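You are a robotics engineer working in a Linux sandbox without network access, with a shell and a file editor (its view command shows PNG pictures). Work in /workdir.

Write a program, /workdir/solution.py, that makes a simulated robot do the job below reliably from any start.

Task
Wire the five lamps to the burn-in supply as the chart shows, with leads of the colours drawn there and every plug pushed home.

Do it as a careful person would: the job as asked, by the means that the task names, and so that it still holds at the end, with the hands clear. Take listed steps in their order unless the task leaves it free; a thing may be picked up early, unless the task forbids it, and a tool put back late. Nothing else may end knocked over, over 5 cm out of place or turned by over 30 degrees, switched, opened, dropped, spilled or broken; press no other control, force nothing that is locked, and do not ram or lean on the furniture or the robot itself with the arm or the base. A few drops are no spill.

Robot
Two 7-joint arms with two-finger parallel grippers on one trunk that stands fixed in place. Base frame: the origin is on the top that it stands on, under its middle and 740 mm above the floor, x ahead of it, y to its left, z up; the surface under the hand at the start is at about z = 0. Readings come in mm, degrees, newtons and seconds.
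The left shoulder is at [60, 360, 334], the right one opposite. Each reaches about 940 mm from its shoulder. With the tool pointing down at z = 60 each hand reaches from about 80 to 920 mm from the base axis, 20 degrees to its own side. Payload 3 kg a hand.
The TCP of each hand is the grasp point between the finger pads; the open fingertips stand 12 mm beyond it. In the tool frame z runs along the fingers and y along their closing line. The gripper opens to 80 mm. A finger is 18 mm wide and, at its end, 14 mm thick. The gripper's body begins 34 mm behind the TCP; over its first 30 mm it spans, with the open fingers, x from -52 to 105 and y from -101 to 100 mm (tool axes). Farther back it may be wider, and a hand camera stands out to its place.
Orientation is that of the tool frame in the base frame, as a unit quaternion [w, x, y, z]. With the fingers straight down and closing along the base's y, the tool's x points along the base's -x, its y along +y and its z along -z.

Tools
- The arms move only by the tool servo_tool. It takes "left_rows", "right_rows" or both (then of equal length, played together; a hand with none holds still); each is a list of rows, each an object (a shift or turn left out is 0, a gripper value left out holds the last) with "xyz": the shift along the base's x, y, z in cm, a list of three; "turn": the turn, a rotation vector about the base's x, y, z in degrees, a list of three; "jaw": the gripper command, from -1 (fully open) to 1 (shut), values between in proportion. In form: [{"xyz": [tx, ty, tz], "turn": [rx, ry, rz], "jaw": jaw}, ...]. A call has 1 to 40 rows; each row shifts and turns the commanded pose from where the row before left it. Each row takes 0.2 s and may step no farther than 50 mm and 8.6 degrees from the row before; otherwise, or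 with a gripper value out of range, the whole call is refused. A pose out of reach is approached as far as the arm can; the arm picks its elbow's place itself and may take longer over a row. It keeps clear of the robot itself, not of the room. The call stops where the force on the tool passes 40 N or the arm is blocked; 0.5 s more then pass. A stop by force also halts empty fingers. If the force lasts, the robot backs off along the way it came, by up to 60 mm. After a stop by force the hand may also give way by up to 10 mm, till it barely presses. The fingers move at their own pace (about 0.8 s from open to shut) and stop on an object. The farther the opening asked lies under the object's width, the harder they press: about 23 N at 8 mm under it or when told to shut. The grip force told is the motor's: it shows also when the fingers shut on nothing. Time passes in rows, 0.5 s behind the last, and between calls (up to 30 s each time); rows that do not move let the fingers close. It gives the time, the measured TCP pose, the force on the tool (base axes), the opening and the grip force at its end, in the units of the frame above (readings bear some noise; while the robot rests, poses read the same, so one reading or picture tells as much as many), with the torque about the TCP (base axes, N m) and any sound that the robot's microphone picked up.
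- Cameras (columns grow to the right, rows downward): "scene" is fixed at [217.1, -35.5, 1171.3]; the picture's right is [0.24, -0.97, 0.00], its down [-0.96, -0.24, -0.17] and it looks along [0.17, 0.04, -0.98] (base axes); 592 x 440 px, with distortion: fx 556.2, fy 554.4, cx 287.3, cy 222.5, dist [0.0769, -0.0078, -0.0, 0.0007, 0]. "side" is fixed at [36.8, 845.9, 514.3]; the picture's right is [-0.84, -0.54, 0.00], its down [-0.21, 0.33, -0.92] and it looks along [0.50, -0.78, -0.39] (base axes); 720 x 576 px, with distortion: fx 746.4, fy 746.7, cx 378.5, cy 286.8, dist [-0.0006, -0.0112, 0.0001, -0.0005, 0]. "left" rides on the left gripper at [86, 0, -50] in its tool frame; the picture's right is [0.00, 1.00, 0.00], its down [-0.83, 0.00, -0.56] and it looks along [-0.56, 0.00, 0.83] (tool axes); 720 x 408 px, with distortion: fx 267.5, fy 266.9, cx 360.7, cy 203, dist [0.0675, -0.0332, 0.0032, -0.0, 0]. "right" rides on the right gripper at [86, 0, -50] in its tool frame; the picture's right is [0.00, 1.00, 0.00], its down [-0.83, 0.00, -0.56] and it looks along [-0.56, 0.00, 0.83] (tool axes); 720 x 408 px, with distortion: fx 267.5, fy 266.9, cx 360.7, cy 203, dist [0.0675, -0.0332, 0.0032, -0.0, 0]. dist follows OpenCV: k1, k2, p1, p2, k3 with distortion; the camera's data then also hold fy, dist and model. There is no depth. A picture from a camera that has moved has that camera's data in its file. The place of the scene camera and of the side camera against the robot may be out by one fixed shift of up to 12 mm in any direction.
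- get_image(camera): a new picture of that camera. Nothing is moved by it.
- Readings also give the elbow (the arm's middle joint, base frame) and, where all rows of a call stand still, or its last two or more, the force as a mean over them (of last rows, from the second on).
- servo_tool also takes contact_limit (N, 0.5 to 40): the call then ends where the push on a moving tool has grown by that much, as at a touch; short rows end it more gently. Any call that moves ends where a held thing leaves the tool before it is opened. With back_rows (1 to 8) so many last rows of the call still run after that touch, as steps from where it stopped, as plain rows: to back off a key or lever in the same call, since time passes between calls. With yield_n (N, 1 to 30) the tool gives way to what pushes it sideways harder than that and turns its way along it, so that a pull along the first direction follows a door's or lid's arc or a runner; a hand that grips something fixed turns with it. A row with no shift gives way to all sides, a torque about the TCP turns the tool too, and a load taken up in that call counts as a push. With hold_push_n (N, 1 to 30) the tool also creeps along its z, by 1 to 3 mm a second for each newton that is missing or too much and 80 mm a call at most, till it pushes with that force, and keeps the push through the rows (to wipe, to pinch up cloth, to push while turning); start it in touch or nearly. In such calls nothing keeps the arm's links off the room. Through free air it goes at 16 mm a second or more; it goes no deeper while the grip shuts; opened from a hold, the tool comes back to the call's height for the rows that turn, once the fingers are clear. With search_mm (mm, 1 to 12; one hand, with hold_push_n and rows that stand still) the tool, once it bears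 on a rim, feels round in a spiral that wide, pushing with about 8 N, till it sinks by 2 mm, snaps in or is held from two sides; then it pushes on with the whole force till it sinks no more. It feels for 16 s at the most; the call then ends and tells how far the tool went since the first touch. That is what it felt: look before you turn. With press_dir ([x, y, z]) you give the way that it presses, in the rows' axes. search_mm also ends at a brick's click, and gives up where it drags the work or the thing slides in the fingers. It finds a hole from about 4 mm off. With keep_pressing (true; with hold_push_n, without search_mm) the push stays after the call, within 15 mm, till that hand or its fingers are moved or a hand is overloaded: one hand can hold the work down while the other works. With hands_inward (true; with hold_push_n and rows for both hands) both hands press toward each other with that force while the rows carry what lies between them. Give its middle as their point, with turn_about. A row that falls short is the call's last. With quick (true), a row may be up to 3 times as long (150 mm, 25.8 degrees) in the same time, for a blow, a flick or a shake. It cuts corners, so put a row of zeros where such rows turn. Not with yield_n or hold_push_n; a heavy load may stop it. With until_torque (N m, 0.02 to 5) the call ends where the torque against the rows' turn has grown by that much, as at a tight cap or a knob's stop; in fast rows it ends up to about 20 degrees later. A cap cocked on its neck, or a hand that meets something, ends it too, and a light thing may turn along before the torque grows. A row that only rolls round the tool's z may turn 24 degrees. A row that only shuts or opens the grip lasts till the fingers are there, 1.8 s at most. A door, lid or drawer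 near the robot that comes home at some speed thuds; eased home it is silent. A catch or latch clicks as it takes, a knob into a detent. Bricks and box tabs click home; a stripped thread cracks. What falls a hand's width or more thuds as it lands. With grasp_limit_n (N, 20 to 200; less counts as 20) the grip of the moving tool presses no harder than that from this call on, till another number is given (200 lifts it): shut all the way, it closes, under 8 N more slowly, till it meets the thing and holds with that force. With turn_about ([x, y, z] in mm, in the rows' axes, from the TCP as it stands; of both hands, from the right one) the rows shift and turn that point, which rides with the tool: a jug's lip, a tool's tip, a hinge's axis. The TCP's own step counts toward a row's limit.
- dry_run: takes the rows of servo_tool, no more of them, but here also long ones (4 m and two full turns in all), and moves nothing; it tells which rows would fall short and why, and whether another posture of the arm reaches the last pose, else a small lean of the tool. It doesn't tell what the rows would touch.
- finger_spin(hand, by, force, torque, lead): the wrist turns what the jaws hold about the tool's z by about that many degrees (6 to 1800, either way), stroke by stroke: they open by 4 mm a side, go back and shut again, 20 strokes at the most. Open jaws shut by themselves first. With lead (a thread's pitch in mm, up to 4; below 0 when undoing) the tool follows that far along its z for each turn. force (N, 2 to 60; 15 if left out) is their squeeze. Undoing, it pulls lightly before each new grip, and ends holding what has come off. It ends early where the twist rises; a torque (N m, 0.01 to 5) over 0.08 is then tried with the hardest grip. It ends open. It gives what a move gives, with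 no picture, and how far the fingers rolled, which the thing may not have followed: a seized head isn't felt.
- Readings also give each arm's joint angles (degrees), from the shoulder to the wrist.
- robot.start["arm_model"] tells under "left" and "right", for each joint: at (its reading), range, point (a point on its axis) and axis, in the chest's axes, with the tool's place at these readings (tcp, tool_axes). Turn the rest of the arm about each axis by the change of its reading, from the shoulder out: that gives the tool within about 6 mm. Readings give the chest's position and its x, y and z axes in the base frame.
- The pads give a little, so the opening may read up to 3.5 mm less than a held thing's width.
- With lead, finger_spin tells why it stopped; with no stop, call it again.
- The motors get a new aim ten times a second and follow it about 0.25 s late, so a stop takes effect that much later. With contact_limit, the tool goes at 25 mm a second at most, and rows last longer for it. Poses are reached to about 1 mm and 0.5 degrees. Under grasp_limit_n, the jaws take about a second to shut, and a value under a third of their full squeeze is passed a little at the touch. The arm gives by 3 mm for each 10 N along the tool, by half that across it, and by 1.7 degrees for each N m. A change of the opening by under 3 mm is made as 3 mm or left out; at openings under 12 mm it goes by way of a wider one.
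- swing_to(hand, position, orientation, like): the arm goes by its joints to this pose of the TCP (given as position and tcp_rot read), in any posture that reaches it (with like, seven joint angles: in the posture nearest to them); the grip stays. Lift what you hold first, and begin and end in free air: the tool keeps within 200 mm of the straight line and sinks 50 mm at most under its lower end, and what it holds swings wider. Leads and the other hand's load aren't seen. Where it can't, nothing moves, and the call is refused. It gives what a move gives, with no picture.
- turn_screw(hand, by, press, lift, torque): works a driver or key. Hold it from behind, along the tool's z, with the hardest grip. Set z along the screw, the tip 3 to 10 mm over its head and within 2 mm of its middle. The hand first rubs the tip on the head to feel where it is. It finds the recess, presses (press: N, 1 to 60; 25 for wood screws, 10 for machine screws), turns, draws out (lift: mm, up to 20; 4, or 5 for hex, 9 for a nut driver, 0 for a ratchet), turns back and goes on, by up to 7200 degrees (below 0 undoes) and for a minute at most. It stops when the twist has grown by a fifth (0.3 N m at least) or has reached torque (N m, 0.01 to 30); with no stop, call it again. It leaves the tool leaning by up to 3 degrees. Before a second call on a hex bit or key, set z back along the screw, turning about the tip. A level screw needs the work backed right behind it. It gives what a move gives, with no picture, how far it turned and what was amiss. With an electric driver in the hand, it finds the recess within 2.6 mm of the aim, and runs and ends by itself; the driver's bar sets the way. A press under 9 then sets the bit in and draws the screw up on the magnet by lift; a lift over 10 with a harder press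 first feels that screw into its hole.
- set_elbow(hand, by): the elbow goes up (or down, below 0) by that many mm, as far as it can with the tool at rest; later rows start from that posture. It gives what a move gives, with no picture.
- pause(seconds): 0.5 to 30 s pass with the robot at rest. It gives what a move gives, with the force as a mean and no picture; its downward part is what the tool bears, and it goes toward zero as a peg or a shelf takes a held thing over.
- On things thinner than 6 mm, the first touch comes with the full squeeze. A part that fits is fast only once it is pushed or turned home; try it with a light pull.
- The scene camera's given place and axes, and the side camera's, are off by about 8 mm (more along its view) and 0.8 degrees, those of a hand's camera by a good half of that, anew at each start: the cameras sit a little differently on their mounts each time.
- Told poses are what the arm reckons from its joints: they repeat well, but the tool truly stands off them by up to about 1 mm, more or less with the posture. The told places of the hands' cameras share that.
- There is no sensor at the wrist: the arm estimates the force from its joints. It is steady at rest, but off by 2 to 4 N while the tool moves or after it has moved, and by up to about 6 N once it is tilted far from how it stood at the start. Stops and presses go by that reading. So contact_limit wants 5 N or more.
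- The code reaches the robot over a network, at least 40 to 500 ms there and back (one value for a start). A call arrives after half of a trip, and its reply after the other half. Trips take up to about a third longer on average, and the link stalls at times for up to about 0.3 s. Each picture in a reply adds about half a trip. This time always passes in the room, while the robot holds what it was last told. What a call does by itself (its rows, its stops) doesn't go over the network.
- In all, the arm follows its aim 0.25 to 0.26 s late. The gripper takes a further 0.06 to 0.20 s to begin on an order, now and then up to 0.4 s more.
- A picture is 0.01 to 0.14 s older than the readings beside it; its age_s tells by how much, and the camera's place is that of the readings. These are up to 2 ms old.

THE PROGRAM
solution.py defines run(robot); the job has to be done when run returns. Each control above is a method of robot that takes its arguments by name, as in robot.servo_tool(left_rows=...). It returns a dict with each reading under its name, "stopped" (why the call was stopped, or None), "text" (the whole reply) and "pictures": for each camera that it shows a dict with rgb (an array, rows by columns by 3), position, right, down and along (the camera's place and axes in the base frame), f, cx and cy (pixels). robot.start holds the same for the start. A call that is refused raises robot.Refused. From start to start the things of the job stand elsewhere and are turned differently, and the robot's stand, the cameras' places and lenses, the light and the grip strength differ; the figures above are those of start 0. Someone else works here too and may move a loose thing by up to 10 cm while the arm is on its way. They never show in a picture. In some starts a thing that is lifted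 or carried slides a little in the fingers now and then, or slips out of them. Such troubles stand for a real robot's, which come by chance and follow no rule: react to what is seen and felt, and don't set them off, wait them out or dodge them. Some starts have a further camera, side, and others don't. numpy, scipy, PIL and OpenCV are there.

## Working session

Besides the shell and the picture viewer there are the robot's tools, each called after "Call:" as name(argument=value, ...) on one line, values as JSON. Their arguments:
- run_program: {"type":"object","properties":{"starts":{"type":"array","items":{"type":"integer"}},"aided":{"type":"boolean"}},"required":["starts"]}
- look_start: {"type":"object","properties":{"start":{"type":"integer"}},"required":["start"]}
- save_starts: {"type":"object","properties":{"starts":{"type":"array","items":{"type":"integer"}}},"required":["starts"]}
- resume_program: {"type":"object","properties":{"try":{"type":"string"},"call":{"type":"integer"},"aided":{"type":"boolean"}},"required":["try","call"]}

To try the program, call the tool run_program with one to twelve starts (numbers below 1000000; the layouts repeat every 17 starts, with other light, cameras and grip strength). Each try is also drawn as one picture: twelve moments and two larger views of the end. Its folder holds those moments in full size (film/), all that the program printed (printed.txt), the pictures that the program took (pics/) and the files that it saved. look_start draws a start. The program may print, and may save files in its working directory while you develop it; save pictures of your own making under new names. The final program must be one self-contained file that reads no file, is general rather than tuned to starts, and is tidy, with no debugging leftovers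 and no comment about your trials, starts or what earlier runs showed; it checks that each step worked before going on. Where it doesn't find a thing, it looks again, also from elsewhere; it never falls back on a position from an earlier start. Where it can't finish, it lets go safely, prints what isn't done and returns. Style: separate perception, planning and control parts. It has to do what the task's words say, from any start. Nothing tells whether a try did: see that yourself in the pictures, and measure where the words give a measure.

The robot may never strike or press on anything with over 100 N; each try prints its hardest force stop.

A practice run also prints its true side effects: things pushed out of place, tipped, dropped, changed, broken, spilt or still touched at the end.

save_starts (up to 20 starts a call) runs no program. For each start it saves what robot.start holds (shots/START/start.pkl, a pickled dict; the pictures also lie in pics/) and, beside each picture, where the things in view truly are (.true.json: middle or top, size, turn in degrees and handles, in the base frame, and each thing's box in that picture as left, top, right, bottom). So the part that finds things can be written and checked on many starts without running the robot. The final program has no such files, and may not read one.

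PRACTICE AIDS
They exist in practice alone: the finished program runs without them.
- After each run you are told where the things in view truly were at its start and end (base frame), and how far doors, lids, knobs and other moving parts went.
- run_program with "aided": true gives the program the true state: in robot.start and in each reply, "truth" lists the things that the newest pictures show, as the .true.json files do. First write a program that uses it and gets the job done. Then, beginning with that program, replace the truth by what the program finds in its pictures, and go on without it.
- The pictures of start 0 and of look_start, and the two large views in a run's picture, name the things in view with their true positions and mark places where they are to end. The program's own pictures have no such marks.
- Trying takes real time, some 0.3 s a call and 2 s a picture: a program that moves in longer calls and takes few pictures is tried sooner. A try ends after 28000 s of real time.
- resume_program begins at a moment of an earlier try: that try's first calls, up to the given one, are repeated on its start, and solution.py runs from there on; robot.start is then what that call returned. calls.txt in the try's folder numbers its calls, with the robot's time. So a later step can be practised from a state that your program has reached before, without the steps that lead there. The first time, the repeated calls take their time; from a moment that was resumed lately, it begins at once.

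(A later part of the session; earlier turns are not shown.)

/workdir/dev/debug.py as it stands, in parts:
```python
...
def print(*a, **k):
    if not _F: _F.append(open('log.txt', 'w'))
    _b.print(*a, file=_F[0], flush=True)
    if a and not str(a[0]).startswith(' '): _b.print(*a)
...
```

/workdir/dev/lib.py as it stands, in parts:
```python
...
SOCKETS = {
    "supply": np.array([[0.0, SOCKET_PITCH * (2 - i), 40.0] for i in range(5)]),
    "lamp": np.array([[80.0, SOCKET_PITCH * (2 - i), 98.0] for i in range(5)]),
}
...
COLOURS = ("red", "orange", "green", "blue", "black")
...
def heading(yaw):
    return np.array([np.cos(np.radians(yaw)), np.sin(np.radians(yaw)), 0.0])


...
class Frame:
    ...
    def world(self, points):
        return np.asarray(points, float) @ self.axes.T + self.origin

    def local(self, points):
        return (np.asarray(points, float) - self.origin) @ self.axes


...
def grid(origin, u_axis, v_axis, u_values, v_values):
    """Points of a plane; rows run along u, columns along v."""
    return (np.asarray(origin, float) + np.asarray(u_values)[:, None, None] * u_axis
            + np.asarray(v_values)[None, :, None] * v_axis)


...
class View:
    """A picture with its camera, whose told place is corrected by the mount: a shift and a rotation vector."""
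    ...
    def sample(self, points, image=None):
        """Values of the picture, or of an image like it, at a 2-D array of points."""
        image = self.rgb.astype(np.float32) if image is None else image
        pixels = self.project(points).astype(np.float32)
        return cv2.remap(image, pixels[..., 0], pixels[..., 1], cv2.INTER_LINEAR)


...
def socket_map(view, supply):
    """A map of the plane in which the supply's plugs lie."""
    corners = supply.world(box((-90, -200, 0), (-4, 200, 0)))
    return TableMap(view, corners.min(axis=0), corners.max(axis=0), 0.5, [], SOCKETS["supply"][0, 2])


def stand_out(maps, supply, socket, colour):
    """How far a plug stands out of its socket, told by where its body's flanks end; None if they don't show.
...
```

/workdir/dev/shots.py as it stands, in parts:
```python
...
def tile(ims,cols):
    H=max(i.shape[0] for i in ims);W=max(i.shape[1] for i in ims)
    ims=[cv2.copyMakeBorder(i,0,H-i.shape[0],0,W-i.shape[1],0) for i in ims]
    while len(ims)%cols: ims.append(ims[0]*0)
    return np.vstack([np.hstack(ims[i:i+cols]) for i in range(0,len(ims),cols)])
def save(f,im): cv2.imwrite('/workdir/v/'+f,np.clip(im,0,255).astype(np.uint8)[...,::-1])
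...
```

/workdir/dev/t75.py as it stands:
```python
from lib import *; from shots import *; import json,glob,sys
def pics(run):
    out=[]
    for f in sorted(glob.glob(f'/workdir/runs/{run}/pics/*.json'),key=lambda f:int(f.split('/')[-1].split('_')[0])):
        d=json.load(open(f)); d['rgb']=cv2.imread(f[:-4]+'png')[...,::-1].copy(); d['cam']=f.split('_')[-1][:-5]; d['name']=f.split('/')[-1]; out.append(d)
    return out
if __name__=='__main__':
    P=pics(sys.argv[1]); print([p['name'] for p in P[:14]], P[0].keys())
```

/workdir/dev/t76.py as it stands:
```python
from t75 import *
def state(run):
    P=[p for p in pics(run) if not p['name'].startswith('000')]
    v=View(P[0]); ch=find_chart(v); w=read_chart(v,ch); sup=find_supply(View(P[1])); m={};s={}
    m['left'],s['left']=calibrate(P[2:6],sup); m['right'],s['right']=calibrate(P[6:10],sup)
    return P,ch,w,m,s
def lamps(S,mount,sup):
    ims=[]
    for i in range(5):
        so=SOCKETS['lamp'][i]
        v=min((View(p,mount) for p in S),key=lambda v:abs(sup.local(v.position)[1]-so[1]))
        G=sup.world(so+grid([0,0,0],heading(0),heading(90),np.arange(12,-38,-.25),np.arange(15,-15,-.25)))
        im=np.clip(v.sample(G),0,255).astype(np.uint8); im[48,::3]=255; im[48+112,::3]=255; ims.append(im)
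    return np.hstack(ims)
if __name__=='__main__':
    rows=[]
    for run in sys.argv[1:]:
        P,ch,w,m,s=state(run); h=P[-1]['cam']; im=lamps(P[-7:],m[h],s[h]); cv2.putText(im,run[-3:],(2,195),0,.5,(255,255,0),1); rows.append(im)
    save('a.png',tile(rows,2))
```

Call:
run_program(starts=[298,300,304,315,317,321,332,334,338,349,351,355])

```text
start 298: the program ran to its end; ended at 1538 s after 414 calls; force stops 0; side effects: none; picture: runs/062_start298/film.png
truly, at the start (base frame, mm): red lead middle [311.0, 131.0, 3.0]; red plug middle [429.0, 106.0, 7.0], turned -112.0 degrees; red plug middle [412.0, 66.0, 7.0], turned -112.0 degrees; blue lead middle [253.0, 204.0, 3.0]; blue plug middle [369.0, 231.0, 7.0], turned -87.0 degrees; blue plug middle [372.0, 188.0, 7.0], turned -90.0 degrees; green lead middle [429.0, -466.0, 3.0]; green plug middle [525.0, -466.0, 7.0], turned -68.0 degrees; green plug middle [542.0, -506.0, 7.0], turned -68.0 degrees; black lead middle [252.0, 275.0, 3.0]; black plug middle [366.0, 314.0, 7.0], turned -82.0 degrees; black plug middle [372.0, 270.0, 7.0], turned -82.0 degrees; orange lead middle [329.0, -526.0, 3.0]; orange plug middle [444.0, -489.0, 7.0], turned -83.0 degrees; orange plug middle [449.0, -533.0, 7.0], turned -83.0 degrees; wiring chart middle [636.0, 228.0, 133.0], turned -81.0 degrees
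truly, at the end (base frame, mm): red lead middle [299.0, 0.0, 39.0]; red plug middle [316.0, -20.0, 40.0], turned 90.0 degrees; red plug middle [396.0, -85.0, 98.0], turned 90.0 degrees; blue lead middle [261.0, -20.0, 39.0]; blue plug middle [396.0, -20.0, 98.0], turned 96.0 degrees; blue plug middle [316.0, -85.0, 40.0], turned -90.0 degrees; green lead middle [328.0, -160.0, 68.0]; green plug middle [396.0, -280.0, 98.0], turned -90.0 degrees; green plug middle [316.0, -150.0, 40.0], turned -90.0 degrees; black lead middle [269.0, -141.0, 34.0]; black plug middle [316.0, -215.0, 40.0], turned -90.0 degrees; black plug middle [396.0, -150.0, 98.0], turned 90.0 degrees; orange lead middle [266.0, -232.0, 45.0]; orange plug middle [396.0, -215.0, 98.0], turned 90.0 degrees; orange plug middle [316.0, -280.0, 40.0], turned 89.0 degrees

start 300: the program ran to its end; ended at 1577 s after 445 calls; force stops 0; side effects: none; picture: runs/062_start300/film.png
truly, at the start (base frame, mm): red lead middle [257.0, 167.0, 4.0]; red plug middle [361.0, 226.0, 7.0], turned -74.0 degrees; red plug middle [373.0, 184.0, 7.0], turned -74.0 degrees; blue lead middle [168.0, 155.0, 3.0]; blue plug middle [279.0, 199.0, 7.0], turned -79.0 degrees; blue plug middle [288.0, 155.0, 7.0], turned -79.0 degrees; green lead middle [314.0, -265.0, 4.0]; green plug middle [421.0, -290.0, 7.0], turned -123.0 degrees; green plug middle [420.0, -336.0, 7.0], turned -119.0 degrees; black lead middle [355.0, 253.0, 3.0]; black plug middle [448.0, 278.0, 7.0], turned -53.0 degrees; black plug middle [475.0, 243.0, 7.0], turned -53.0 degrees; orange lead middle [372.0, -308.0, 3.0]; orange plug middle [483.0, -355.0, 7.0], turned -124.0 degrees; orange plug middle [458.0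, -391.0, 7.0], turned -123.0 degrees; wiring chart middle [636.0, 306.0, 133.0], turned -86.0 degrees
truly, at the end (base frame, mm): red lead middle [287.0, 4.0, 70.0]; red plug middle [316.0, 80.0, 40.0], turned 89.0 degrees; red plug middle [396.0, 15.0, 98.0], turned -90.0 degrees; blue lead middle [267.0, 87.0, 53.0]; blue plug middle [316.0, 15.0, 40.0], turned -90.0 degrees; blue plug middle [396.0, 80.0, 98.0], turned 69.0 degrees; green lead middle [271.0, -128.0, 59.0]; green plug middle [316.0, -50.0, 40.0], turned 90.0 degrees; green plug middle [396.0, -180.0, 98.0], turned -90.0 degrees; black lead middle [330.0, -137.0, 68.0]; black plug middle [396.0, -50.0, 98.0], turned 90.0 degrees; black plug middle [316.0, -115.0, 40.0], turned -90.0 degrees; orange lead middle [298.0, -199.0, 39.0]; orange plug middle [316.0, -180.0, 40.0], turned -90.0 degrees; orange plug middle [396.0, -115.0, 98.0], turned 90.0 degrees

start 304: the program ran to its end; ended at 1903 s after 593 calls; force stops 0; side effects: none; picture: runs/062_start304/film.png
truly, at the start (base frame, mm): red lead middle [282.0, 126.0, 4.0]; red plug middle [406.0, 101.0, 7.0], turned -113.0 degrees; red plug middle [374.0, 59.0, 7.0], turned -107.0 degrees; blue lead middle [262.0, 157.0, 3.0]; blue plug middle [378.0, 189.0, 7.0], turned -86.0 degrees; blue plug middle [381.0, 144.0, 7.0], turned -87.0 degrees; green lead middle [386.0, -461.0, 4.0]; green plug middle [493.0, -421.0, 7.0], turned -73.0 degrees; green plug middle [506.0, -463.0, 7.0], turned -73.0 degrees; black lead middle [288.0, 360.0, 3.0]; black plug middle [408.0, 356.0, 7.0], turned -103.0 degrees; black plug middle [398.0, 313.0, 7.0], turned -103.0 degrees; orange lead middle [305.0, -431.0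, 3.0]; orange plug middle [425.0, -434.0, 7.0], turned -102.0 degrees; orange plug middle [416.0, -477.0, 7.0], turned -102.0 degrees; wiring chart middle [553.0, 274.0, 133.0], turned -93.0 degrees
truly, at the end (base frame, mm): red lead middle [287.0, -11.0, 39.0]; red plug middle [316.0, -20.0, 40.0], turned 90.0 degrees; red plug middle [396.0, -85.0, 98.0], turned -15.0 degrees; blue lead middle [272.0, -7.0, 45.0]; blue plug middle [316.0, -85.0, 40.0], turned -90.0 degrees; blue plug middle [396.0, -20.0, 98.0], turned -68.0 degrees; green lead middle [285.0, -165.0, 63.0]; green plug middle [396.0, -280.0, 98.0], turned -90.0 degrees; green plug middle [316.0, -150.0, 40.0], turned -90.0 degrees; black lead middle [275.0, -136.0, 36.0]; black plug middle [316.0, -215.0, 40.0], turned -90.0 degrees; black plug middle [396.0, -150.0, 98.0], turned 90.0 degrees; orange lead middle [276.0, -197.0, 40.0]; orange plug middle [316.0, -280.0, 40.0], turned -90.0 degrees; orange plug middle [396.0, -215.0, 98.0], turned 90.0 degrees

start 315: the program ran to its end; ended at 1365 s after 419 calls; force stops 0; side effects: none; picture: runs/062_start315/film.png
truly, at the start (base frame, mm): red lead middle [311.0, 131.0, 3.0]; red plug middle [429.0, 106.0, 7.0], turned -112.0 degrees; red plug middle [412.0, 66.0, 7.0], turned -112.0 degrees; blue lead middle [253.0, 204.0, 3.0]; blue plug middle [369.0, 231.0, 7.0], turned -87.0 degrees; blue plug middle [372.0, 188.0, 7.0], turned -90.0 degrees; green lead middle [429.0, -466.0, 3.0]; green plug middle [525.0, -466.0, 7.0], turned -68.0 degrees; green plug middle [542.0, -506.0, 7.0], turned -68.0 degrees; black lead middle [252.0, 275.0, 3.0]; black plug middle [366.0, 313.0, 7.0], turned -82.0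 degrees; black plug middle [372.0, 270.0, 7.0], turned -82.0 degrees; orange lead middle [329.0, -526.0, 3.0]; orange plug middle [444.0, -489.0, 7.0], turned -83.0 degrees; orange plug middle [449.0, -533.0, 7.0], turned -83.0 degrees; wiring chart middle [636.0, 228.0, 133.0], turned -81.0 degrees
truly, at the end (base frame, mm): red lead middle [289.0, -6.0, 40.0]; red plug middle [316.0, -20.0, 40.0], turned 90.0 degrees; red plug middle [396.0, -85.0, 98.0], turned 90.0 degrees; blue lead middle [261.0, -19.0, 38.0]; blue plug middle [396.0, -20.0, 98.0], turned 133.0 degrees; blue plug middle [316.0, -85.0, 40.0], turned -90.0 degrees; green lead middle [310.0, -158.0, 58.0]; green plug middle [316.0, -150.0, 40.0], turned -90.0 degrees; green plug middle [396.0, -280.0, 98.0], turned -90.0 degrees; black lead middle [264.0, -140.0, 40.0]; black plug middle [315.0, -215.0, 40.0], turned -89.0 degrees; black plug middle [396.0, -150.0, 98.0], turned 90.0 degrees; orange lead middle [272.0, -223.0, 43.0]; orange plug middle [396.0, -215.0, 98.0], turned 90.0 degrees; orange plug middle [316.0, -280.0, 40.0], turned 67.0 degrees

start 317: the program ran to its end; ended at 4860 s after 1506 calls; force stops 0; side effects: none; picture: runs/062_start317/film.png
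truly, at the start (base frame, mm): red lead middle [257.0, 167.0, 4.0]; red plug middle [361.0, 226.0, 7.0], turned -74.0 degrees; red plug middle [373.0, 184.0, 7.0], turned -74.0 degrees; blue lead middle [168.0, 155.0, 3.0]; blue plug middle [279.0, 199.0, 7.0], turned -79.0 degrees; blue plug middle [288.0, 155.0, 7.0], turned -79.0 degrees; green lead middle [314.0, -265.0, 4.0]; green plug middle [421.0, -290.0, 7.0], turned -123.0 degrees; green plug middle [420.0, -336.0, 7.0], turned -119.0 degrees; black lead middle [355.0, 253.0, 3.0]; black plug middle [448.0, 278.0, 7.0], turned -53.0 degrees; black plug middle [475.0, 243.0, 7.0], turned -53.0 degrees; orange lead middle [372.0, -308.0, 3.0]; orange plug middle [483.0, -355.0, 7.0], turned -124.0 degrees; orange plug middle [458.0, -391.0, 7.0], turned -123.0 degrees; wiring chart middle [636.0, 306.0, 133.0], turned -86.0 degrees
truly, at the end (base frame, mm): red lead middle [315.0, 66.0, 64.0]; red plug middle [315.0, 80.0, 40.0], turned -89.0 degrees; red plug middle [396.0, 15.0, 98.0], turned -90.0 degrees; blue lead middle [271.0, 67.0, 61.0]; blue plug middle [396.0, 80.0, 98.0], turned -90.0 degrees; blue plug middle [316.0, 15.0, 40.0], turned -90.0 degrees; green lead middle [314.0, -71.0, 79.0]; green plug middle [396.0, -180.0, 98.0], turned -101.0 degrees; green plug middle [316.0, -50.0, 40.0], turned 90.0 degrees; black lead middle [302.0, -99.0, 73.0]; black plug middle [396.0, -50.0, 98.0], turned -89.0 degrees; black plug middle [316.0, -115.0, 40.0], turned 90.0 degrees; orange lead middle [294.0, -199.0, 36.0]; orange plug middle [315.0, -180.0, 40.0], turned -91.0 degrees; orange plug middle [396.0, -115.0, 98.0], turned 90.0 degrees

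start 321: the program ran to its end; ended at 1718 s after 530 calls; force stops 1, the hardest at 40 N; side effects: none; picture: runs/062_start321/film.png
truly, at the start (base frame, mm): red lead middle [282.0, 126.0, 4.0]; red plug middle [406.0, 101.0, 7.0], turned -113.0 degrees; red plug middle [374.0, 59.0, 7.0], turned -107.0 degrees; blue lead middle [262.0, 157.0, 3.0]; blue plug middle [378.0, 189.0, 7.0], turned -86.0 degrees; blue plug middle [381.0, 144.0, 7.0], turned -87.0 degrees; green lead middle [386.0, -461.0, 4.0]; green plug middle [493.0, -421.0, 7.0], turned -73.0 degrees; green plug middle [506.0, -463.0, 7.0], turned -73.0 degrees; black lead middle [288.0, 360.0, 3.0]; black plug middle [408.0, 356.0, 7.0], turned -103.0 degrees; black plug middle [398.0, 313.0, 7.0], turned -103.0 degrees; orange lead middle [305.0, -431.0, 3.0]; orange plug middle [425.0, -434.0, 7.0], turned -102.0 degrees; orange plug middle [416.0, -477.0, 7.0], turned -102.0 degrees; wiring chart middle [553.0, 274.0, 133.0], turned -93.0 degrees
truly, at the end (base frame, mm): red lead middle [291.0, -12.0, 50.0]; red plug middle [316.0, -20.0, 40.0], turned 91.0 degrees; red plug middle [396.0, -85.0, 98.0], turned -90.0 degrees; blue lead middle [267.0, -9.0, 58.0]; blue plug middle [316.0, -85.0, 40.0], turned -90.0 degrees; blue plug middle [396.0, -20.0, 98.0], turned 90.0 degrees; green lead middle [312.0, -160.0, 55.0]; green plug middle [396.0, -280.0, 98.0], turned -89.0 degrees; green plug middle [316.0, -150.0, 40.0], turned -90.0 degrees; black lead middle [271.0, -138.0, 41.0]; black plug middle [316.0, -215.0, 40.0], turned -91.0 degrees; black plug middle [396.0, -150.0, 98.0], turned -55.0 degrees; orange lead middle [284.0, -194.0, 60.0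]; orange plug middle [316.0, -280.0, 40.0], turned -94.0 degrees; orange plug middle [396.0, -215.0, 98.0], turned 90.0 degrees

start 332: the program ran to its end; ended at 1398 s after 415 calls; force stops 0; side effects: none; picture: runs/062_start332/film.png
truly, at the start (base frame, mm): red lead middle [311.0, 131.0, 3.0]; red plug middle [429.0, 106.0, 7.0], turned -112.0 degrees; blue lead middle [253.0, 204.0, 3.0]; blue plug middle [369.0, 231.0, 7.0], turned -87.0 degrees; blue plug middle [372.0, 188.0, 7.0], turned -90.0 degrees; green lead middle [429.0, -466.0, 3.0]; green plug middle [525.0, -466.0, 7.0], turned -68.0 degrees; green plug middle [542.0, -506.0, 7.0], turned -68.0 degrees; black lead middle [252.0, 275.0, 3.0]; black plug middle [366.0, 314.0, 7.0], turned -82.0 degrees; black plug middle [372.0, 270.0, 7.0], turned -82.0 degrees; orange lead middle [329.0, -526.0, 3.0]; orange plug middle [444.0, -489.0, 7.0], turned -83.0 degrees; orange plug middle [449.0, -533.0, 7.0], turned -83.0 degrees; wiring chart middle [636.0, 228.0, 133.0], turned -81.0 degrees
truly, at the end (base frame, mm): red lead middle [291.0, -4.0, 40.0]; red plug middle [316.0, -20.0, 40.0], turned 90.0 degrees; red plug middle [396.0, -85.0, 98.0], turned 90.0 degrees; blue lead middle [261.0, -20.0, 39.0]; blue plug middle [396.0, -20.0, 98.0], turned 93.0 degrees; blue plug middle [316.0, -85.0, 40.0], turned -90.0 degrees; green lead middle [312.0, -159.0, 59.0]; green plug middle [316.0, -150.0, 40.0], turned -90.0 degrees; green plug middle [396.0, -280.0, 98.0], turned -90.0 degrees; black lead middle [267.0, -140.0, 37.0]; black plug middle [316.0, -215.0, 40.0], turned -90.0 degrees; black plug middle [396.0, -150.0, 98.0], turned 90.0 degrees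; orange lead middle [273.0, -221.0, 43.0]; orange plug middle [396.0, -215.0, 98.0], turned 90.0 degrees; orange plug middle [316.0, -280.0, 40.0], turned 102.0 degrees

start 334: the program ran to its end; ended at 3935 s after 1283 calls; force stops 1, the hardest at 40 N; side effects: none; picture: runs/062_start334/film.png
truly, at the start (base frame, mm): red lead middle [257.0, 167.0, 4.0]; red plug middle [360.0, 226.0, 7.0], turned -74.0 degrees; red plug middle [373.0, 184.0, 7.0], turned -74.0 degrees; blue lead middle [168.0, 155.0, 3.0]; blue plug middle [279.0, 199.0, 7.0], turned -79.0 degrees; blue plug middle [288.0, 156.0, 7.0], turned -79.0 degrees; green lead middle [314.0, -265.0, 4.0]; green plug middle [421.0, -290.0, 7.0], turned -123.0 degrees; green plug middle [420.0, -336.0, 7.0], turned -119.0 degrees; black lead middle [355.0, 253.0, 3.0]; black plug middle [448.0, 278.0, 7.0], turned -53.0 degrees; black plug middle [475.0, 243.0, 7.0], turned -53.0 degrees; orange lead middle [372.0, -308.0, 3.0]; orange plug middle [483.0, -355.0, 7.0], turned -124.0 degrees; orange plug middle [458.0, -391.0, 7.0], turned -123.0 degrees; wiring chart middle [636.0, 306.0, 133.0], turned -86.0 degrees
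truly, at the end (base frame, mm): red lead middle [313.0, 4.0, 74.0]; red plug middle [316.0, 80.0, 40.0], turned -90.0 degrees; red plug middle [396.0, 15.0, 98.0], turned 90.0 degrees; blue lead middle [262.0, 60.0, 70.0]; blue plug middle [396.0, 80.0, 98.0], turned -90.0 degrees; blue plug middle [316.0, 15.0, 40.0], turned -90.0 degrees; green lead middle [320.0, -64.0, 83.0]; green plug middle [396.0, -180.0, 98.0], turned 90.0 degrees; green plug middle [315.0, -50.0, 40.0], turned -89.0 degrees; black lead middle [310.0, -31.0, 54.0]; black plug middle [396.0, -50.0, 98.0], turned -90.0 degrees; black plug middle [316.0, -115.0, 40.0], turned 1.0 degrees; orange lead middle [288.0, -197.0, 37.0]; orange plug middle [316.0, -180.0, 40.0], turned -90.0 degrees; orange plug middle [395.0, -115.0, 97.0], turned 89.0 degrees

start 338: the program ran to its end; ended at 1646 s after 502 calls; force stops 1, the hardest at 44 N; side effects: none; picture: runs/062_start338/film.png
truly, at the start (base frame, mm): red lead middle [282.0, 126.0, 4.0]; red plug middle [406.0, 101.0, 7.0], turned -113.0 degrees; red plug middle [374.0, 59.0, 7.0], turned -107.0 degrees; blue lead middle [262.0, 157.0, 3.0]; blue plug middle [378.0, 189.0, 7.0], turned -85.0 degrees; blue plug middle [381.0, 144.0, 7.0], turned -87.0 degrees; green lead middle [386.0, -461.0, 4.0]; green plug middle [493.0, -421.0, 7.0], turned -73.0 degrees; green plug middle [506.0, -463.0, 7.0], turned -73.0 degrees; black lead middle [288.0, 360.0, 3.0]; black plug middle [408.0, 356.0, 7.0], turned -102.0 degrees; black plug middle [398.0, 313.0, 7.0], turned -103.0 degrees; orange lead middle [305.0, -431.0, 3.0]; orange plug middle [425.0, -434.0, 7.0], turned -102.0 degrees; orange plug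 middle [416.0, -477.0, 7.0], turned -102.0 degrees; wiring chart middle [553.0, 274.0, 133.0], turned -93.0 degrees
truly, at the end (base frame, mm): red lead middle [262.0, -81.0, 51.0]; red plug middle [396.0, -85.0, 98.0], turned 90.0 degrees; red plug middle [316.0, -20.0, 40.0], turned 90.0 degrees; blue lead middle [268.0, -10.0, 35.0]; blue plug middle [316.0, -85.0, 40.0], turned -90.0 degrees; blue plug middle [396.0, -20.0, 98.0], turned 90.0 degrees; green lead middle [254.0, -237.0, 66.0]; green plug middle [396.0, -280.0, 98.0], turned -89.0 degrees; green plug middle [316.0, -150.0, 40.0], turned -90.0 degrees; black lead middle [270.0, -140.0, 33.0]; black plug middle [316.0, -215.0, 40.0], turned -90.0 degrees; black plug middle [396.0, -150.0, 98.0], turned 90.0 degrees; orange lead middle [316.0, -300.0, 61.0]; orange plug middle [316.0, -280.0, 40.0], turned -90.0 degrees; orange plug middle [396.0, -215.0, 97.0], turned -163.0 degrees

start 349: the program ran to its end; ended at 1616 s after 436 calls; force stops 0; side effects: none; picture: runs/062_start349/film.png
truly, at the start (base frame, mm): red lead middle [311.0, 131.0, 3.0]; red plug middle [429.0, 106.0, 7.0], turned -112.0 degrees; red plug middle [412.0, 66.0, 7.0], turned -112.0 degrees; blue lead middle [253.0, 204.0, 3.0]; blue plug middle [369.0, 231.0, 7.0], turned -87.0 degrees; blue plug middle [372.0, 188.0, 7.0], turned -90.0 degrees; green lead middle [429.0, -466.0, 3.0]; green plug middle [525.0, -466.0, 7.0], turned -68.0 degrees; green plug middle [542.0, -506.0, 7.0], turned -68.0 degrees; black lead middle [252.0, 275.0, 3.0]; black plug middle [366.0, 313.0, 7.0], turned -82.0 degrees; black plug middle [372.0, 270.0, 7.0], turned -82.0 degrees; orange lead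 middle [329.0, -526.0, 3.0]; orange plug middle [444.0, -489.0, 7.0], turned -83.0 degrees; orange plug middle [449.0, -533.0, 7.0], turned -83.0 degrees; wiring chart middle [636.0, 228.0, 133.0], turned -81.0 degrees
truly, at the end (base frame, mm): red lead middle [290.0, -5.0, 40.0]; red plug middle [316.0, -20.0, 40.0], turned 90.0 degrees; red plug middle [396.0, -85.0, 98.0], turned 90.0 degrees; blue lead middle [260.0, -21.0, 39.0]; blue plug middle [396.0, -20.0, 98.0], turned 93.0 degrees; blue plug middle [316.0, -85.0, 40.0], turned -90.0 degrees; green lead middle [335.0, -190.0, 81.0]; green plug middle [316.0, -150.0, 40.0], turned -90.0 degrees; green plug middle [396.0, -280.0, 98.0], turned 90.0 degrees; black lead middle [272.0, -137.0, 33.0]; black plug middle [316.0, -215.0, 40.0], turned -90.0 degrees; black plug middle [396.0, -150.0, 98.0], turned 90.0 degrees; orange lead middle [281.0, -200.0, 41.0]; orange plug middle [316.0, -280.0, 40.0], turned -94.0 degrees; orange plug middle [396.0, -215.0, 97.0], turned 87.0 degrees

start 351: the program ran to its end; ended at 1633 s after 490 calls; force stops 0; side effects: none; picture: runs/062_start351/film.png
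truly, at the start (base frame, mm): red lead middle [257.0, 167.0, 4.0]; red plug middle [360.0, 226.0, 7.0], turned -74.0 degrees; red plug middle [373.0, 184.0, 7.0], turned -74.0 degrees; blue lead middle [168.0, 155.0, 3.0]; blue plug middle [279.0, 199.0, 7.0], turned -79.0 degrees; blue plug middle [288.0, 156.0, 7.0], turned -79.0 degrees; green lead middle [314.0, -265.0, 4.0]; green plug middle [421.0, -290.0, 7.0], turned -123.0 degrees; green plug middle [420.0, -336.0, 7.0], turned -119.0 degrees; black lead middle [355.0, 253.0, 3.0]; black plug middle [448.0, 278.0, 7.0], turned -53.0 degrees; black plug middle [475.0, 243.0, 7.0], turned -53.0 degrees; orange lead middle [372.0, -308.0, 3.0]; orange plug middle [483.0, -355.0, 7.0], turned -124.0 degrees; orange plug middle [458.0, -391.0, 7.0], turned -123.0 degrees; wiring chart middle [636.0, 306.0, 133.0], turned -86.0 degrees
truly, at the end (base frame, mm): red lead middle [280.0, 2.0, 43.0]; red plug middle [316.0, 80.0, 40.0], turned 91.0 degrees; red plug middle [396.0, 15.0, 98.0], turned 90.0 degrees; blue lead middle [271.0, 95.0, 40.0]; blue plug middle [396.0, 80.0, 98.0], turned -90.0 degrees; blue plug middle [316.0, 15.0, 40.0], turned 90.0 degrees; green lead middle [265.0, -147.0, 46.0]; green plug middle [396.0, -180.0, 98.0], turned -90.0 degrees; green plug middle [316.0, -50.0, 40.0], turned -90.0 degrees; black lead middle [303.0, -33.0, 53.0]; black plug middle [316.0, -115.0, 40.0], turned -90.0 degrees; black plug middle [396.0, -50.0, 98.0], turned -90.0 degrees; orange lead middle [297.0, -198.0, 38.0]; orange plug middle [316.0, -180.0, 40.0], turned -90.0 degrees; orange plug middle [396.0, -115.0, 98.0], turned 90.0 degrees

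start 355: the program ran to its end; ended at 1637 s after 518 calls; force stops 0; side effects: none; picture: runs/062_start355/film.png
truly, at the start (base frame, mm): red lead middle [282.0, 126.0, 4.0]; red plug middle [406.0, 101.0, 7.0], turned -113.0 degrees; red plug middle [374.0, 59.0, 7.0], turned -107.0 degrees; blue lead middle [262.0, 157.0, 3.0]; blue plug middle [378.0, 189.0, 7.0], turned -85.0 degrees; blue plug middle [381.0, 144.0, 7.0], turned -87.0 degrees; green lead middle [386.0, -461.0, 4.0]; green plug middle [493.0, -421.0, 7.0], turned -73.0 degrees; green plug middle [506.0, -463.0, 7.0], turned -73.0 degrees; black lead middle [288.0, 360.0, 3.0]; black plug middle [408.0, 356.0, 7.0], turned -102.0 degrees; black plug middle [398.0, 313.0, 7.0], turned -103.0 degrees; orange lead middle [305.0, -431.0, 3.0]; orange plug middle [425.0, -434.0, 7.0], turned -102.0 degrees; orange plug middle [416.0, -477.0, 7.0], turned -102.0 degrees; wiring chart middle [553.0, 274.0, 133.0], turned -93.0 degrees
truly, at the end (base frame, mm): red lead middle [293.0, -7.0, 49.0]; red plug middle [316.0, -20.0, 40.0], turned 90.0 degrees; red plug middle [396.0, -85.0, 98.0], turned -90.0 degrees; blue lead middle [272.0, -7.0, 43.0]; blue plug middle [316.0, -85.0, 40.0], turned -90.0 degrees; blue plug middle [396.0, -20.0, 98.0], turned 48.0 degrees; green lead middle [264.0, -238.0, 58.0]; green plug middle [396.0, -280.0, 98.0], turned -90.0 degrees; green plug middle [316.0, -150.0, 40.0], turned -90.0 degrees; black lead middle [272.0, -138.0, 40.0]; black plug middle [316.0, -215.0, 40.0], turned -90.0 degrees; black plug middle [396.0, -150.0, 98.0], turned -20.0 degrees; orange lead middle [323.0, -310.0, 63.0]; orange plug middle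 [396.0, -215.0, 98.0], turned -84.0 degrees; orange plug middle [316.0, -280.0, 40.0], turned 91.0 degrees
```

```bash
cd /workdir/dev; wc -c ../runs/062*/printed.txt | tail -13 | tr '\n' ' '; cat > t86.py <<'E'
# final inspection of plain runs: gaps + crops of the supply plugs
from t76 import *
rows=[]
for run in sys.argv[1:]:
    P,ch,w,m,s=state(run); h=P[-1]['cam']; sup=s[h]; S=P[-7:]
    maps=[socket_map(View(p,m[h]),sup) for p in S]
    print(run,{c:(lambda g:g and round(g,1))(stand_out(maps,sup,SOCKETS['supply'][w[c]['supply']],c)) for c in COLOURS})
    ims=[]
    for so in SOCKETS['supply']:
        v=min((View(p,m[h]) for p in S),key=lambda v:abs(sup.local(v.position)[1]-so[1]))
        G=sup.world(so+grid([0,0,0],heading(0),heading(90),np.arange(12,-38,-.25),np.arange(15,-15,-.25)))
        im=np.clip(v.sample(G),0,255).astype(np.uint8); im[48,::3]=255; im[48+112,::3]=255; ims.append(im)
    im=np.hstack(ims+[lamps(S,m[h],sup)]); cv2.putText(im,run[-3:],(2,195),0,.5,(255,255,0),1); rows.append(im)
save('a.png',tile(rows,1))
E
python3 t86.py 062_start315 062_start317 062_start334 062_start338 062_start349; cp ../v/a.png ../v/b.png; python3 t78.py 062_start317 0 | tail -1;  python3 t78.py 062_start334 0 | tail -1
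```

```text
0 ../runs/062_start298/printed.txt 0 ../runs/062_start300/printed.txt 0 ../runs/062_start304/printed.txt 0 ../runs/062_start315/printed.txt 0 ../runs/062_start317/printed.txt 0 ../runs/062_start321/printed.txt 0 ../runs/062_start332/printed.txt 0 ../runs/062_start334/printed.txt 0 ../runs/062_start338/printed.txt 0 ../runs/062_start349/printed.txt 0 ../runs/062_start351/printed.txt 0 ../runs/062_start355/printed.txt 0 total 062_start315 {'red': -0.4, 'orange': 0.2, 'green': 0.1, 'blue': -0.1, 'black': 0.2}
062_start317 {'red': 0.2, 'orange': -0.4, 'green': -0.3, 'blue': -0.3, 'black': -0.6}
062_start334 {'red': -0.7, 'orange': 0.0, 'green': 0.1, 'blue': -0.3, 'black': -0.3}
062_start338 {'red': -0.6, 'orange': -0.5, 'green': -0.4, 'blue': -0.5, 'black': -0.8}
062_start349 {'red': -0.4, 'orange': -0.6, 'green': -0.2, 'blue': -0.4, 'black': -0.5}
56 [(0, 28, 1), (1, 54, 1), (2, 84, 1), (3, 110, 1), (4, 138, 1), (5, 161, 1), (6, 187, 1), (7, 214, 1), (8, 242, 1), (9, 270, 1), (10, 296, 1), (11, 324, 2), (12, 362, 1), (13, 388, 0), (14, 396, 0), (15, 427, 1), (16, 453, 2), (17, 478, 0), (18, 486, 1), (19, 505, 0), (20, 513, 0), (21, 549, 1), (22, 575, 0), (23, 583, 0), (24, 614, 0), (25, 622, 0), (26, 659, 1), (27, 694, 1), (28, 725, 0), (29, 733, 0), (30, 763, 0), (31, 771, 0), (32, 807, 0), (33, 815, 0), (34, 851, 0), (35, 859, 0), (36, 895, 1), (37, 925, 0), (38, 933, 0), (39, 964, 0), (40, 972, 0), (41, 1009, 1), (42, 1036, 0), (43, 1044, 0), (44, 1075, 0), (45, 1083, 0), (46, 1120, 1), (47, 1147, 0), (48, 1155, 0), (49, 1186, 0), (50, 1194, 7), (51, 1306, 1), (52, 1336, 1), (53, 1361, 1), (54, 1389, 1), (55, 1416, 8)]
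44 [(0, 27, 1), (1, 53, 1), (2, 81, 1), (3, 107, 1), (4, 135, 1), (5, 157, 1), (6, 184, 1), (7, 211, 1), (8, 239, 1), (9, 267, 1), (10, 293, 1), (11, 321, 1), (12, 333, 0), (13, 341, 2), (14, 386, 1), (15, 419, 0), (16, 427, 0), (17, 461, 0), (18, 469, 0), (19, 504, 0), (20, 512, 0), (21, 547, 0), (22, 555, 7), (23, 640, 0), (24, 648, 7), (25, 734, 1), (26, 761, 1), (27, 785, 1), (28, 817, 1), (29, 842, 1), (30, 872, 1), (31, 908, 1), (32, 941, 0), (33, 949, 0), (34, 988, 0), (35, 996, 2), (36, 1027, 0), (37, 1035, 0), (38, 1072, 0), (39, 1080, 0), (40, 1122, 1), (41, 1149, 0), (42, 1157, 0), (43, 1193, 8)]
```

View /workdir/v/b.png

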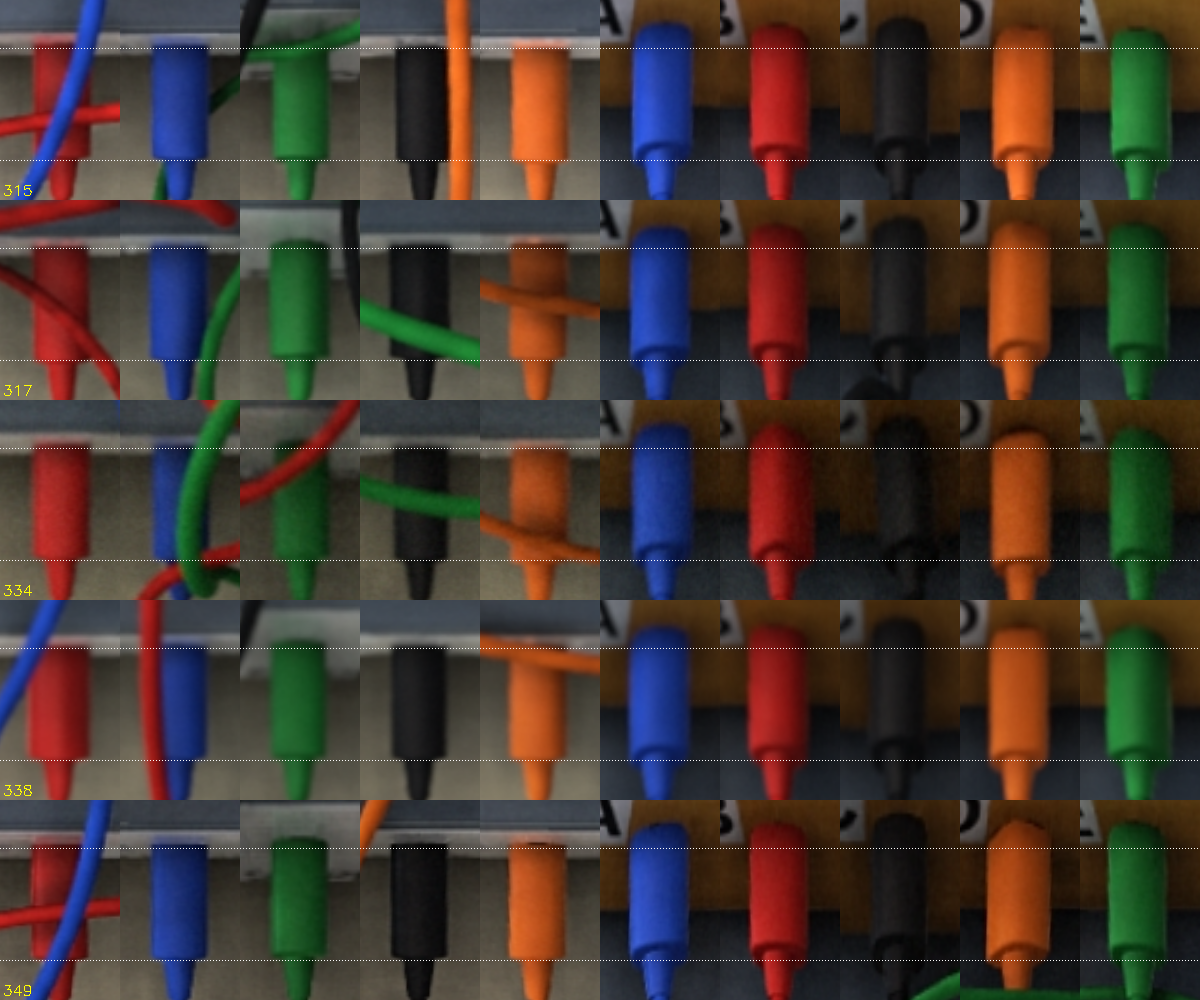

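```bash
cd /workdir/dev; python3 t78.py 062_start317 0,1,2,3,4,5,6,7,8,9,10,11,12,13,15,16,17,19,21,22,24,26,27,28 >/dev/null; cp ../v/a.png ../v/b.png;  python3 t78.py 062_start317 30,32,34,36,37,39,41,42,44,46,47,49,51,52,53,54,55 >/dev/null
```

```text
(no output)
```

View /workdir/v/b.png

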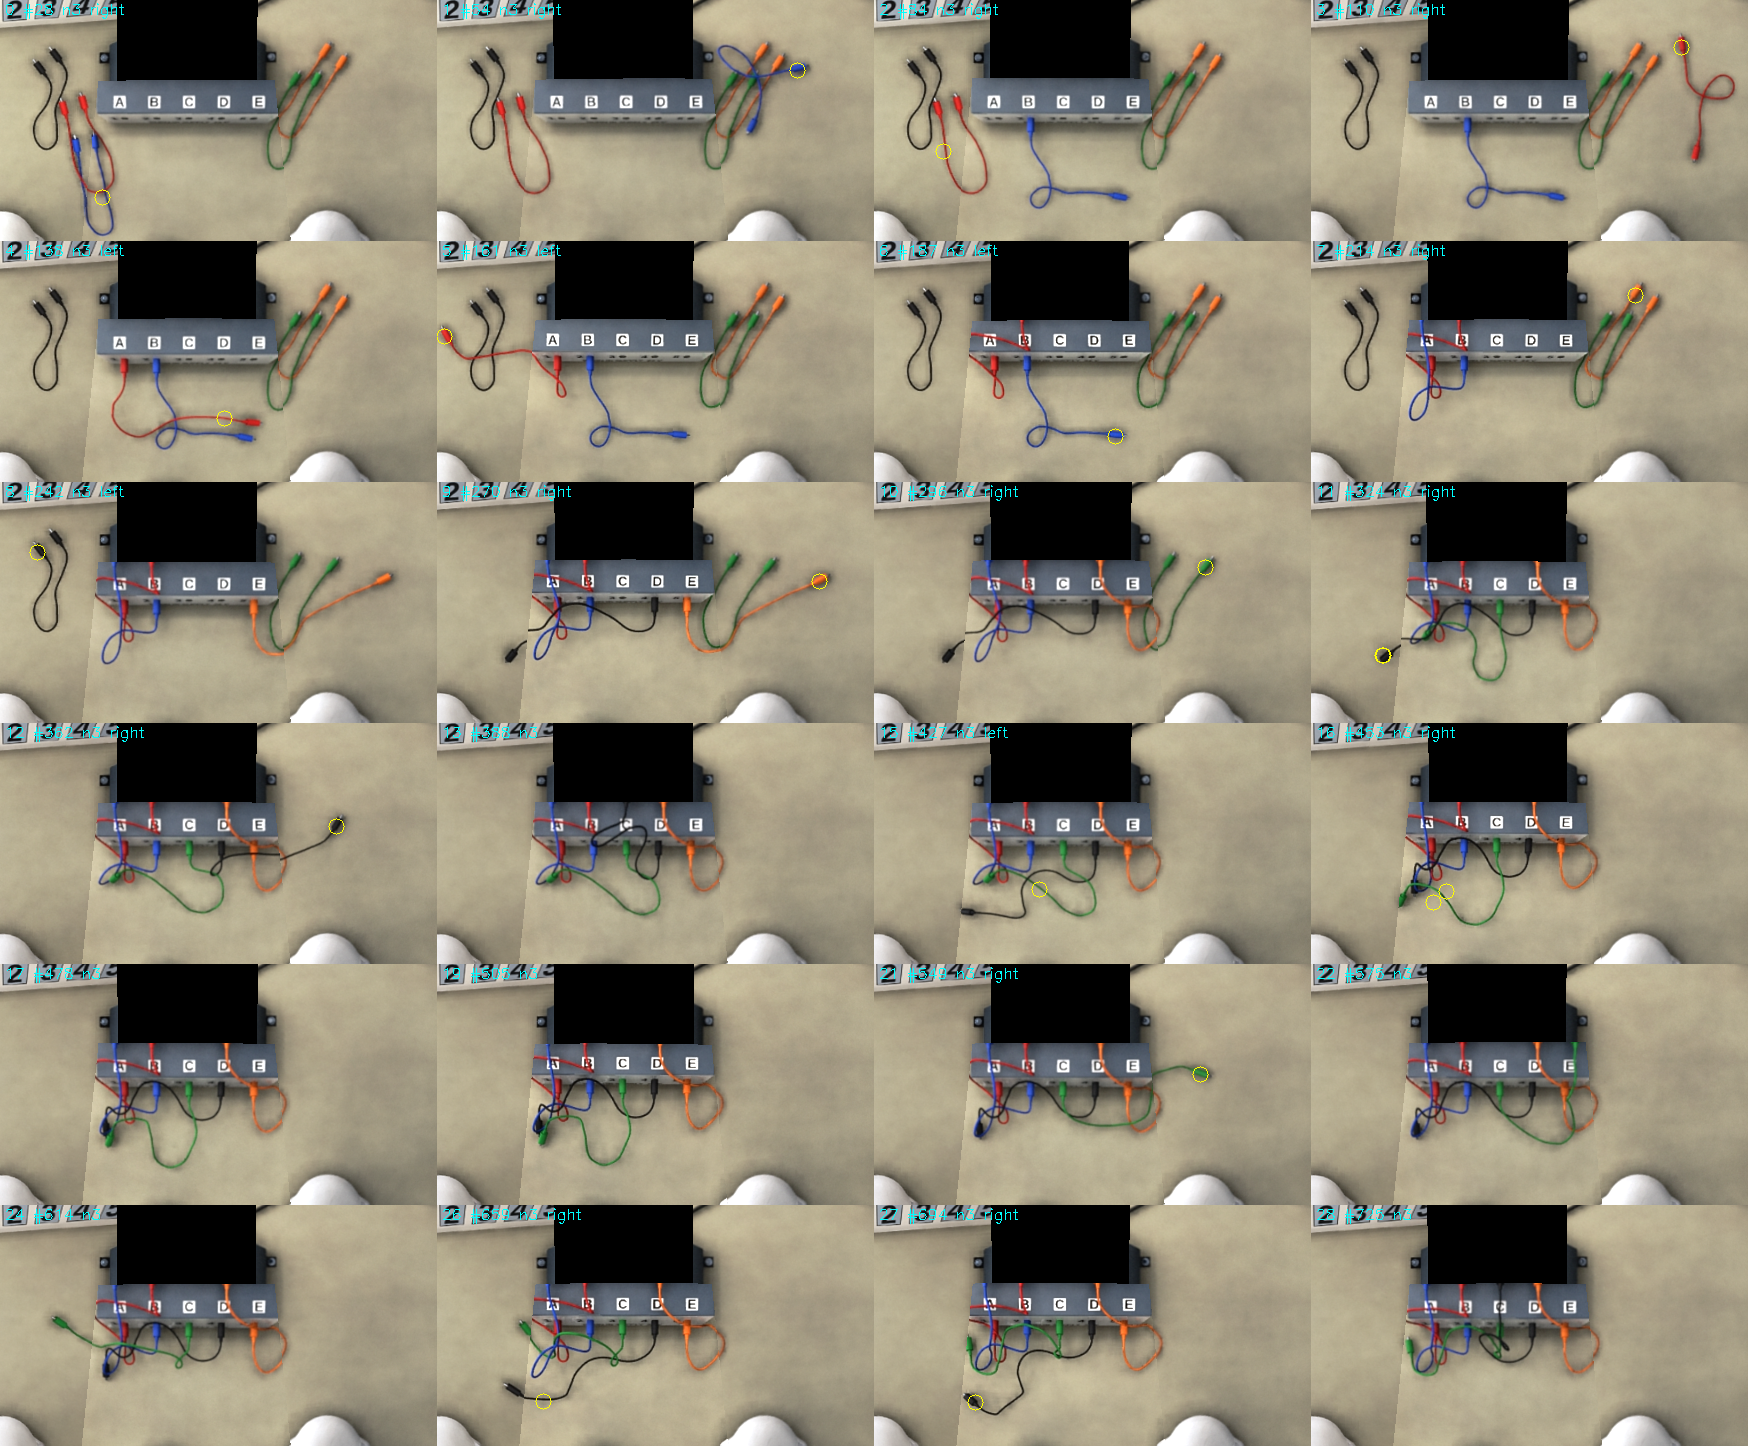

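View /workdir/v/a.png

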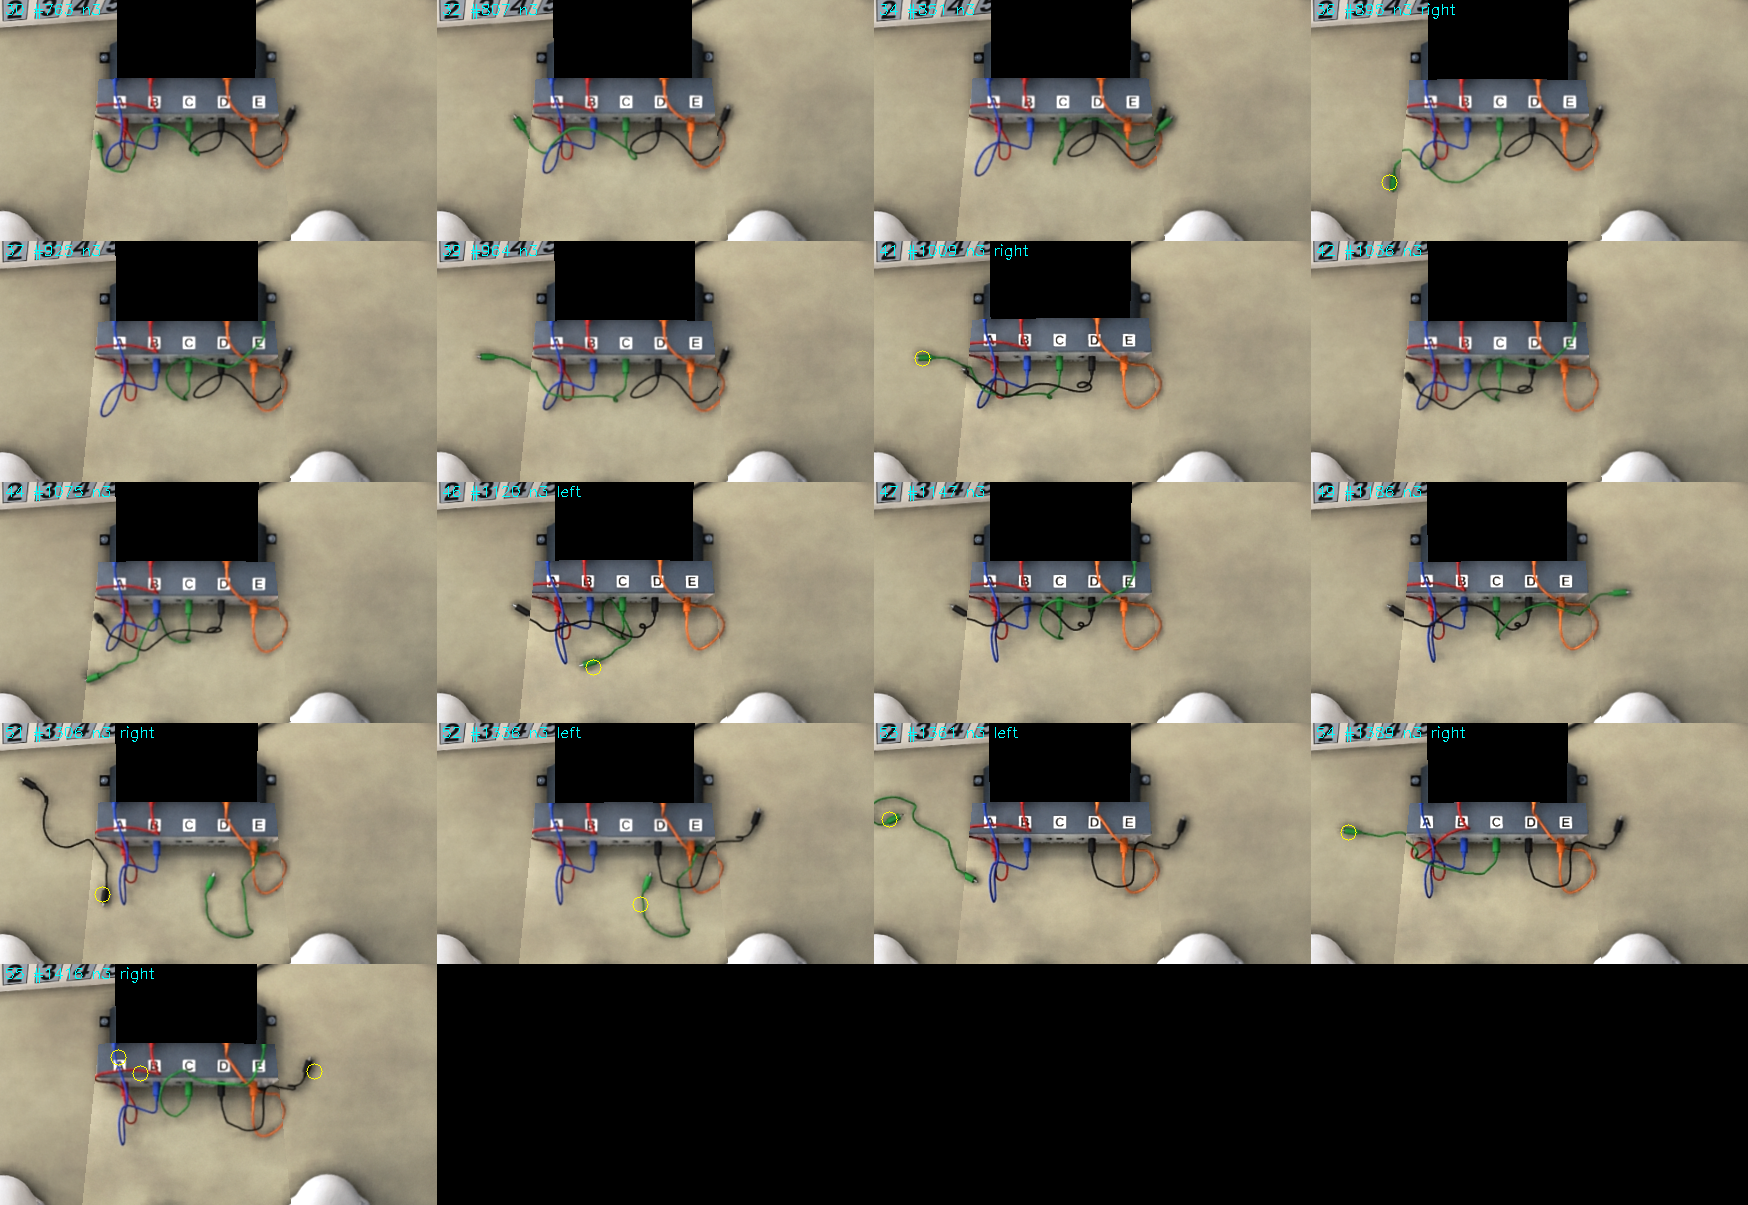

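```bash
cd /workdir/dev; python3 t78.py 062_start334 7,8,9,10,11,12,14,15,17,19,21,23,25,26,27,28,29,30,31,32,34,36,38,40,41,43 >/dev/null
```

```text
(no output)
```

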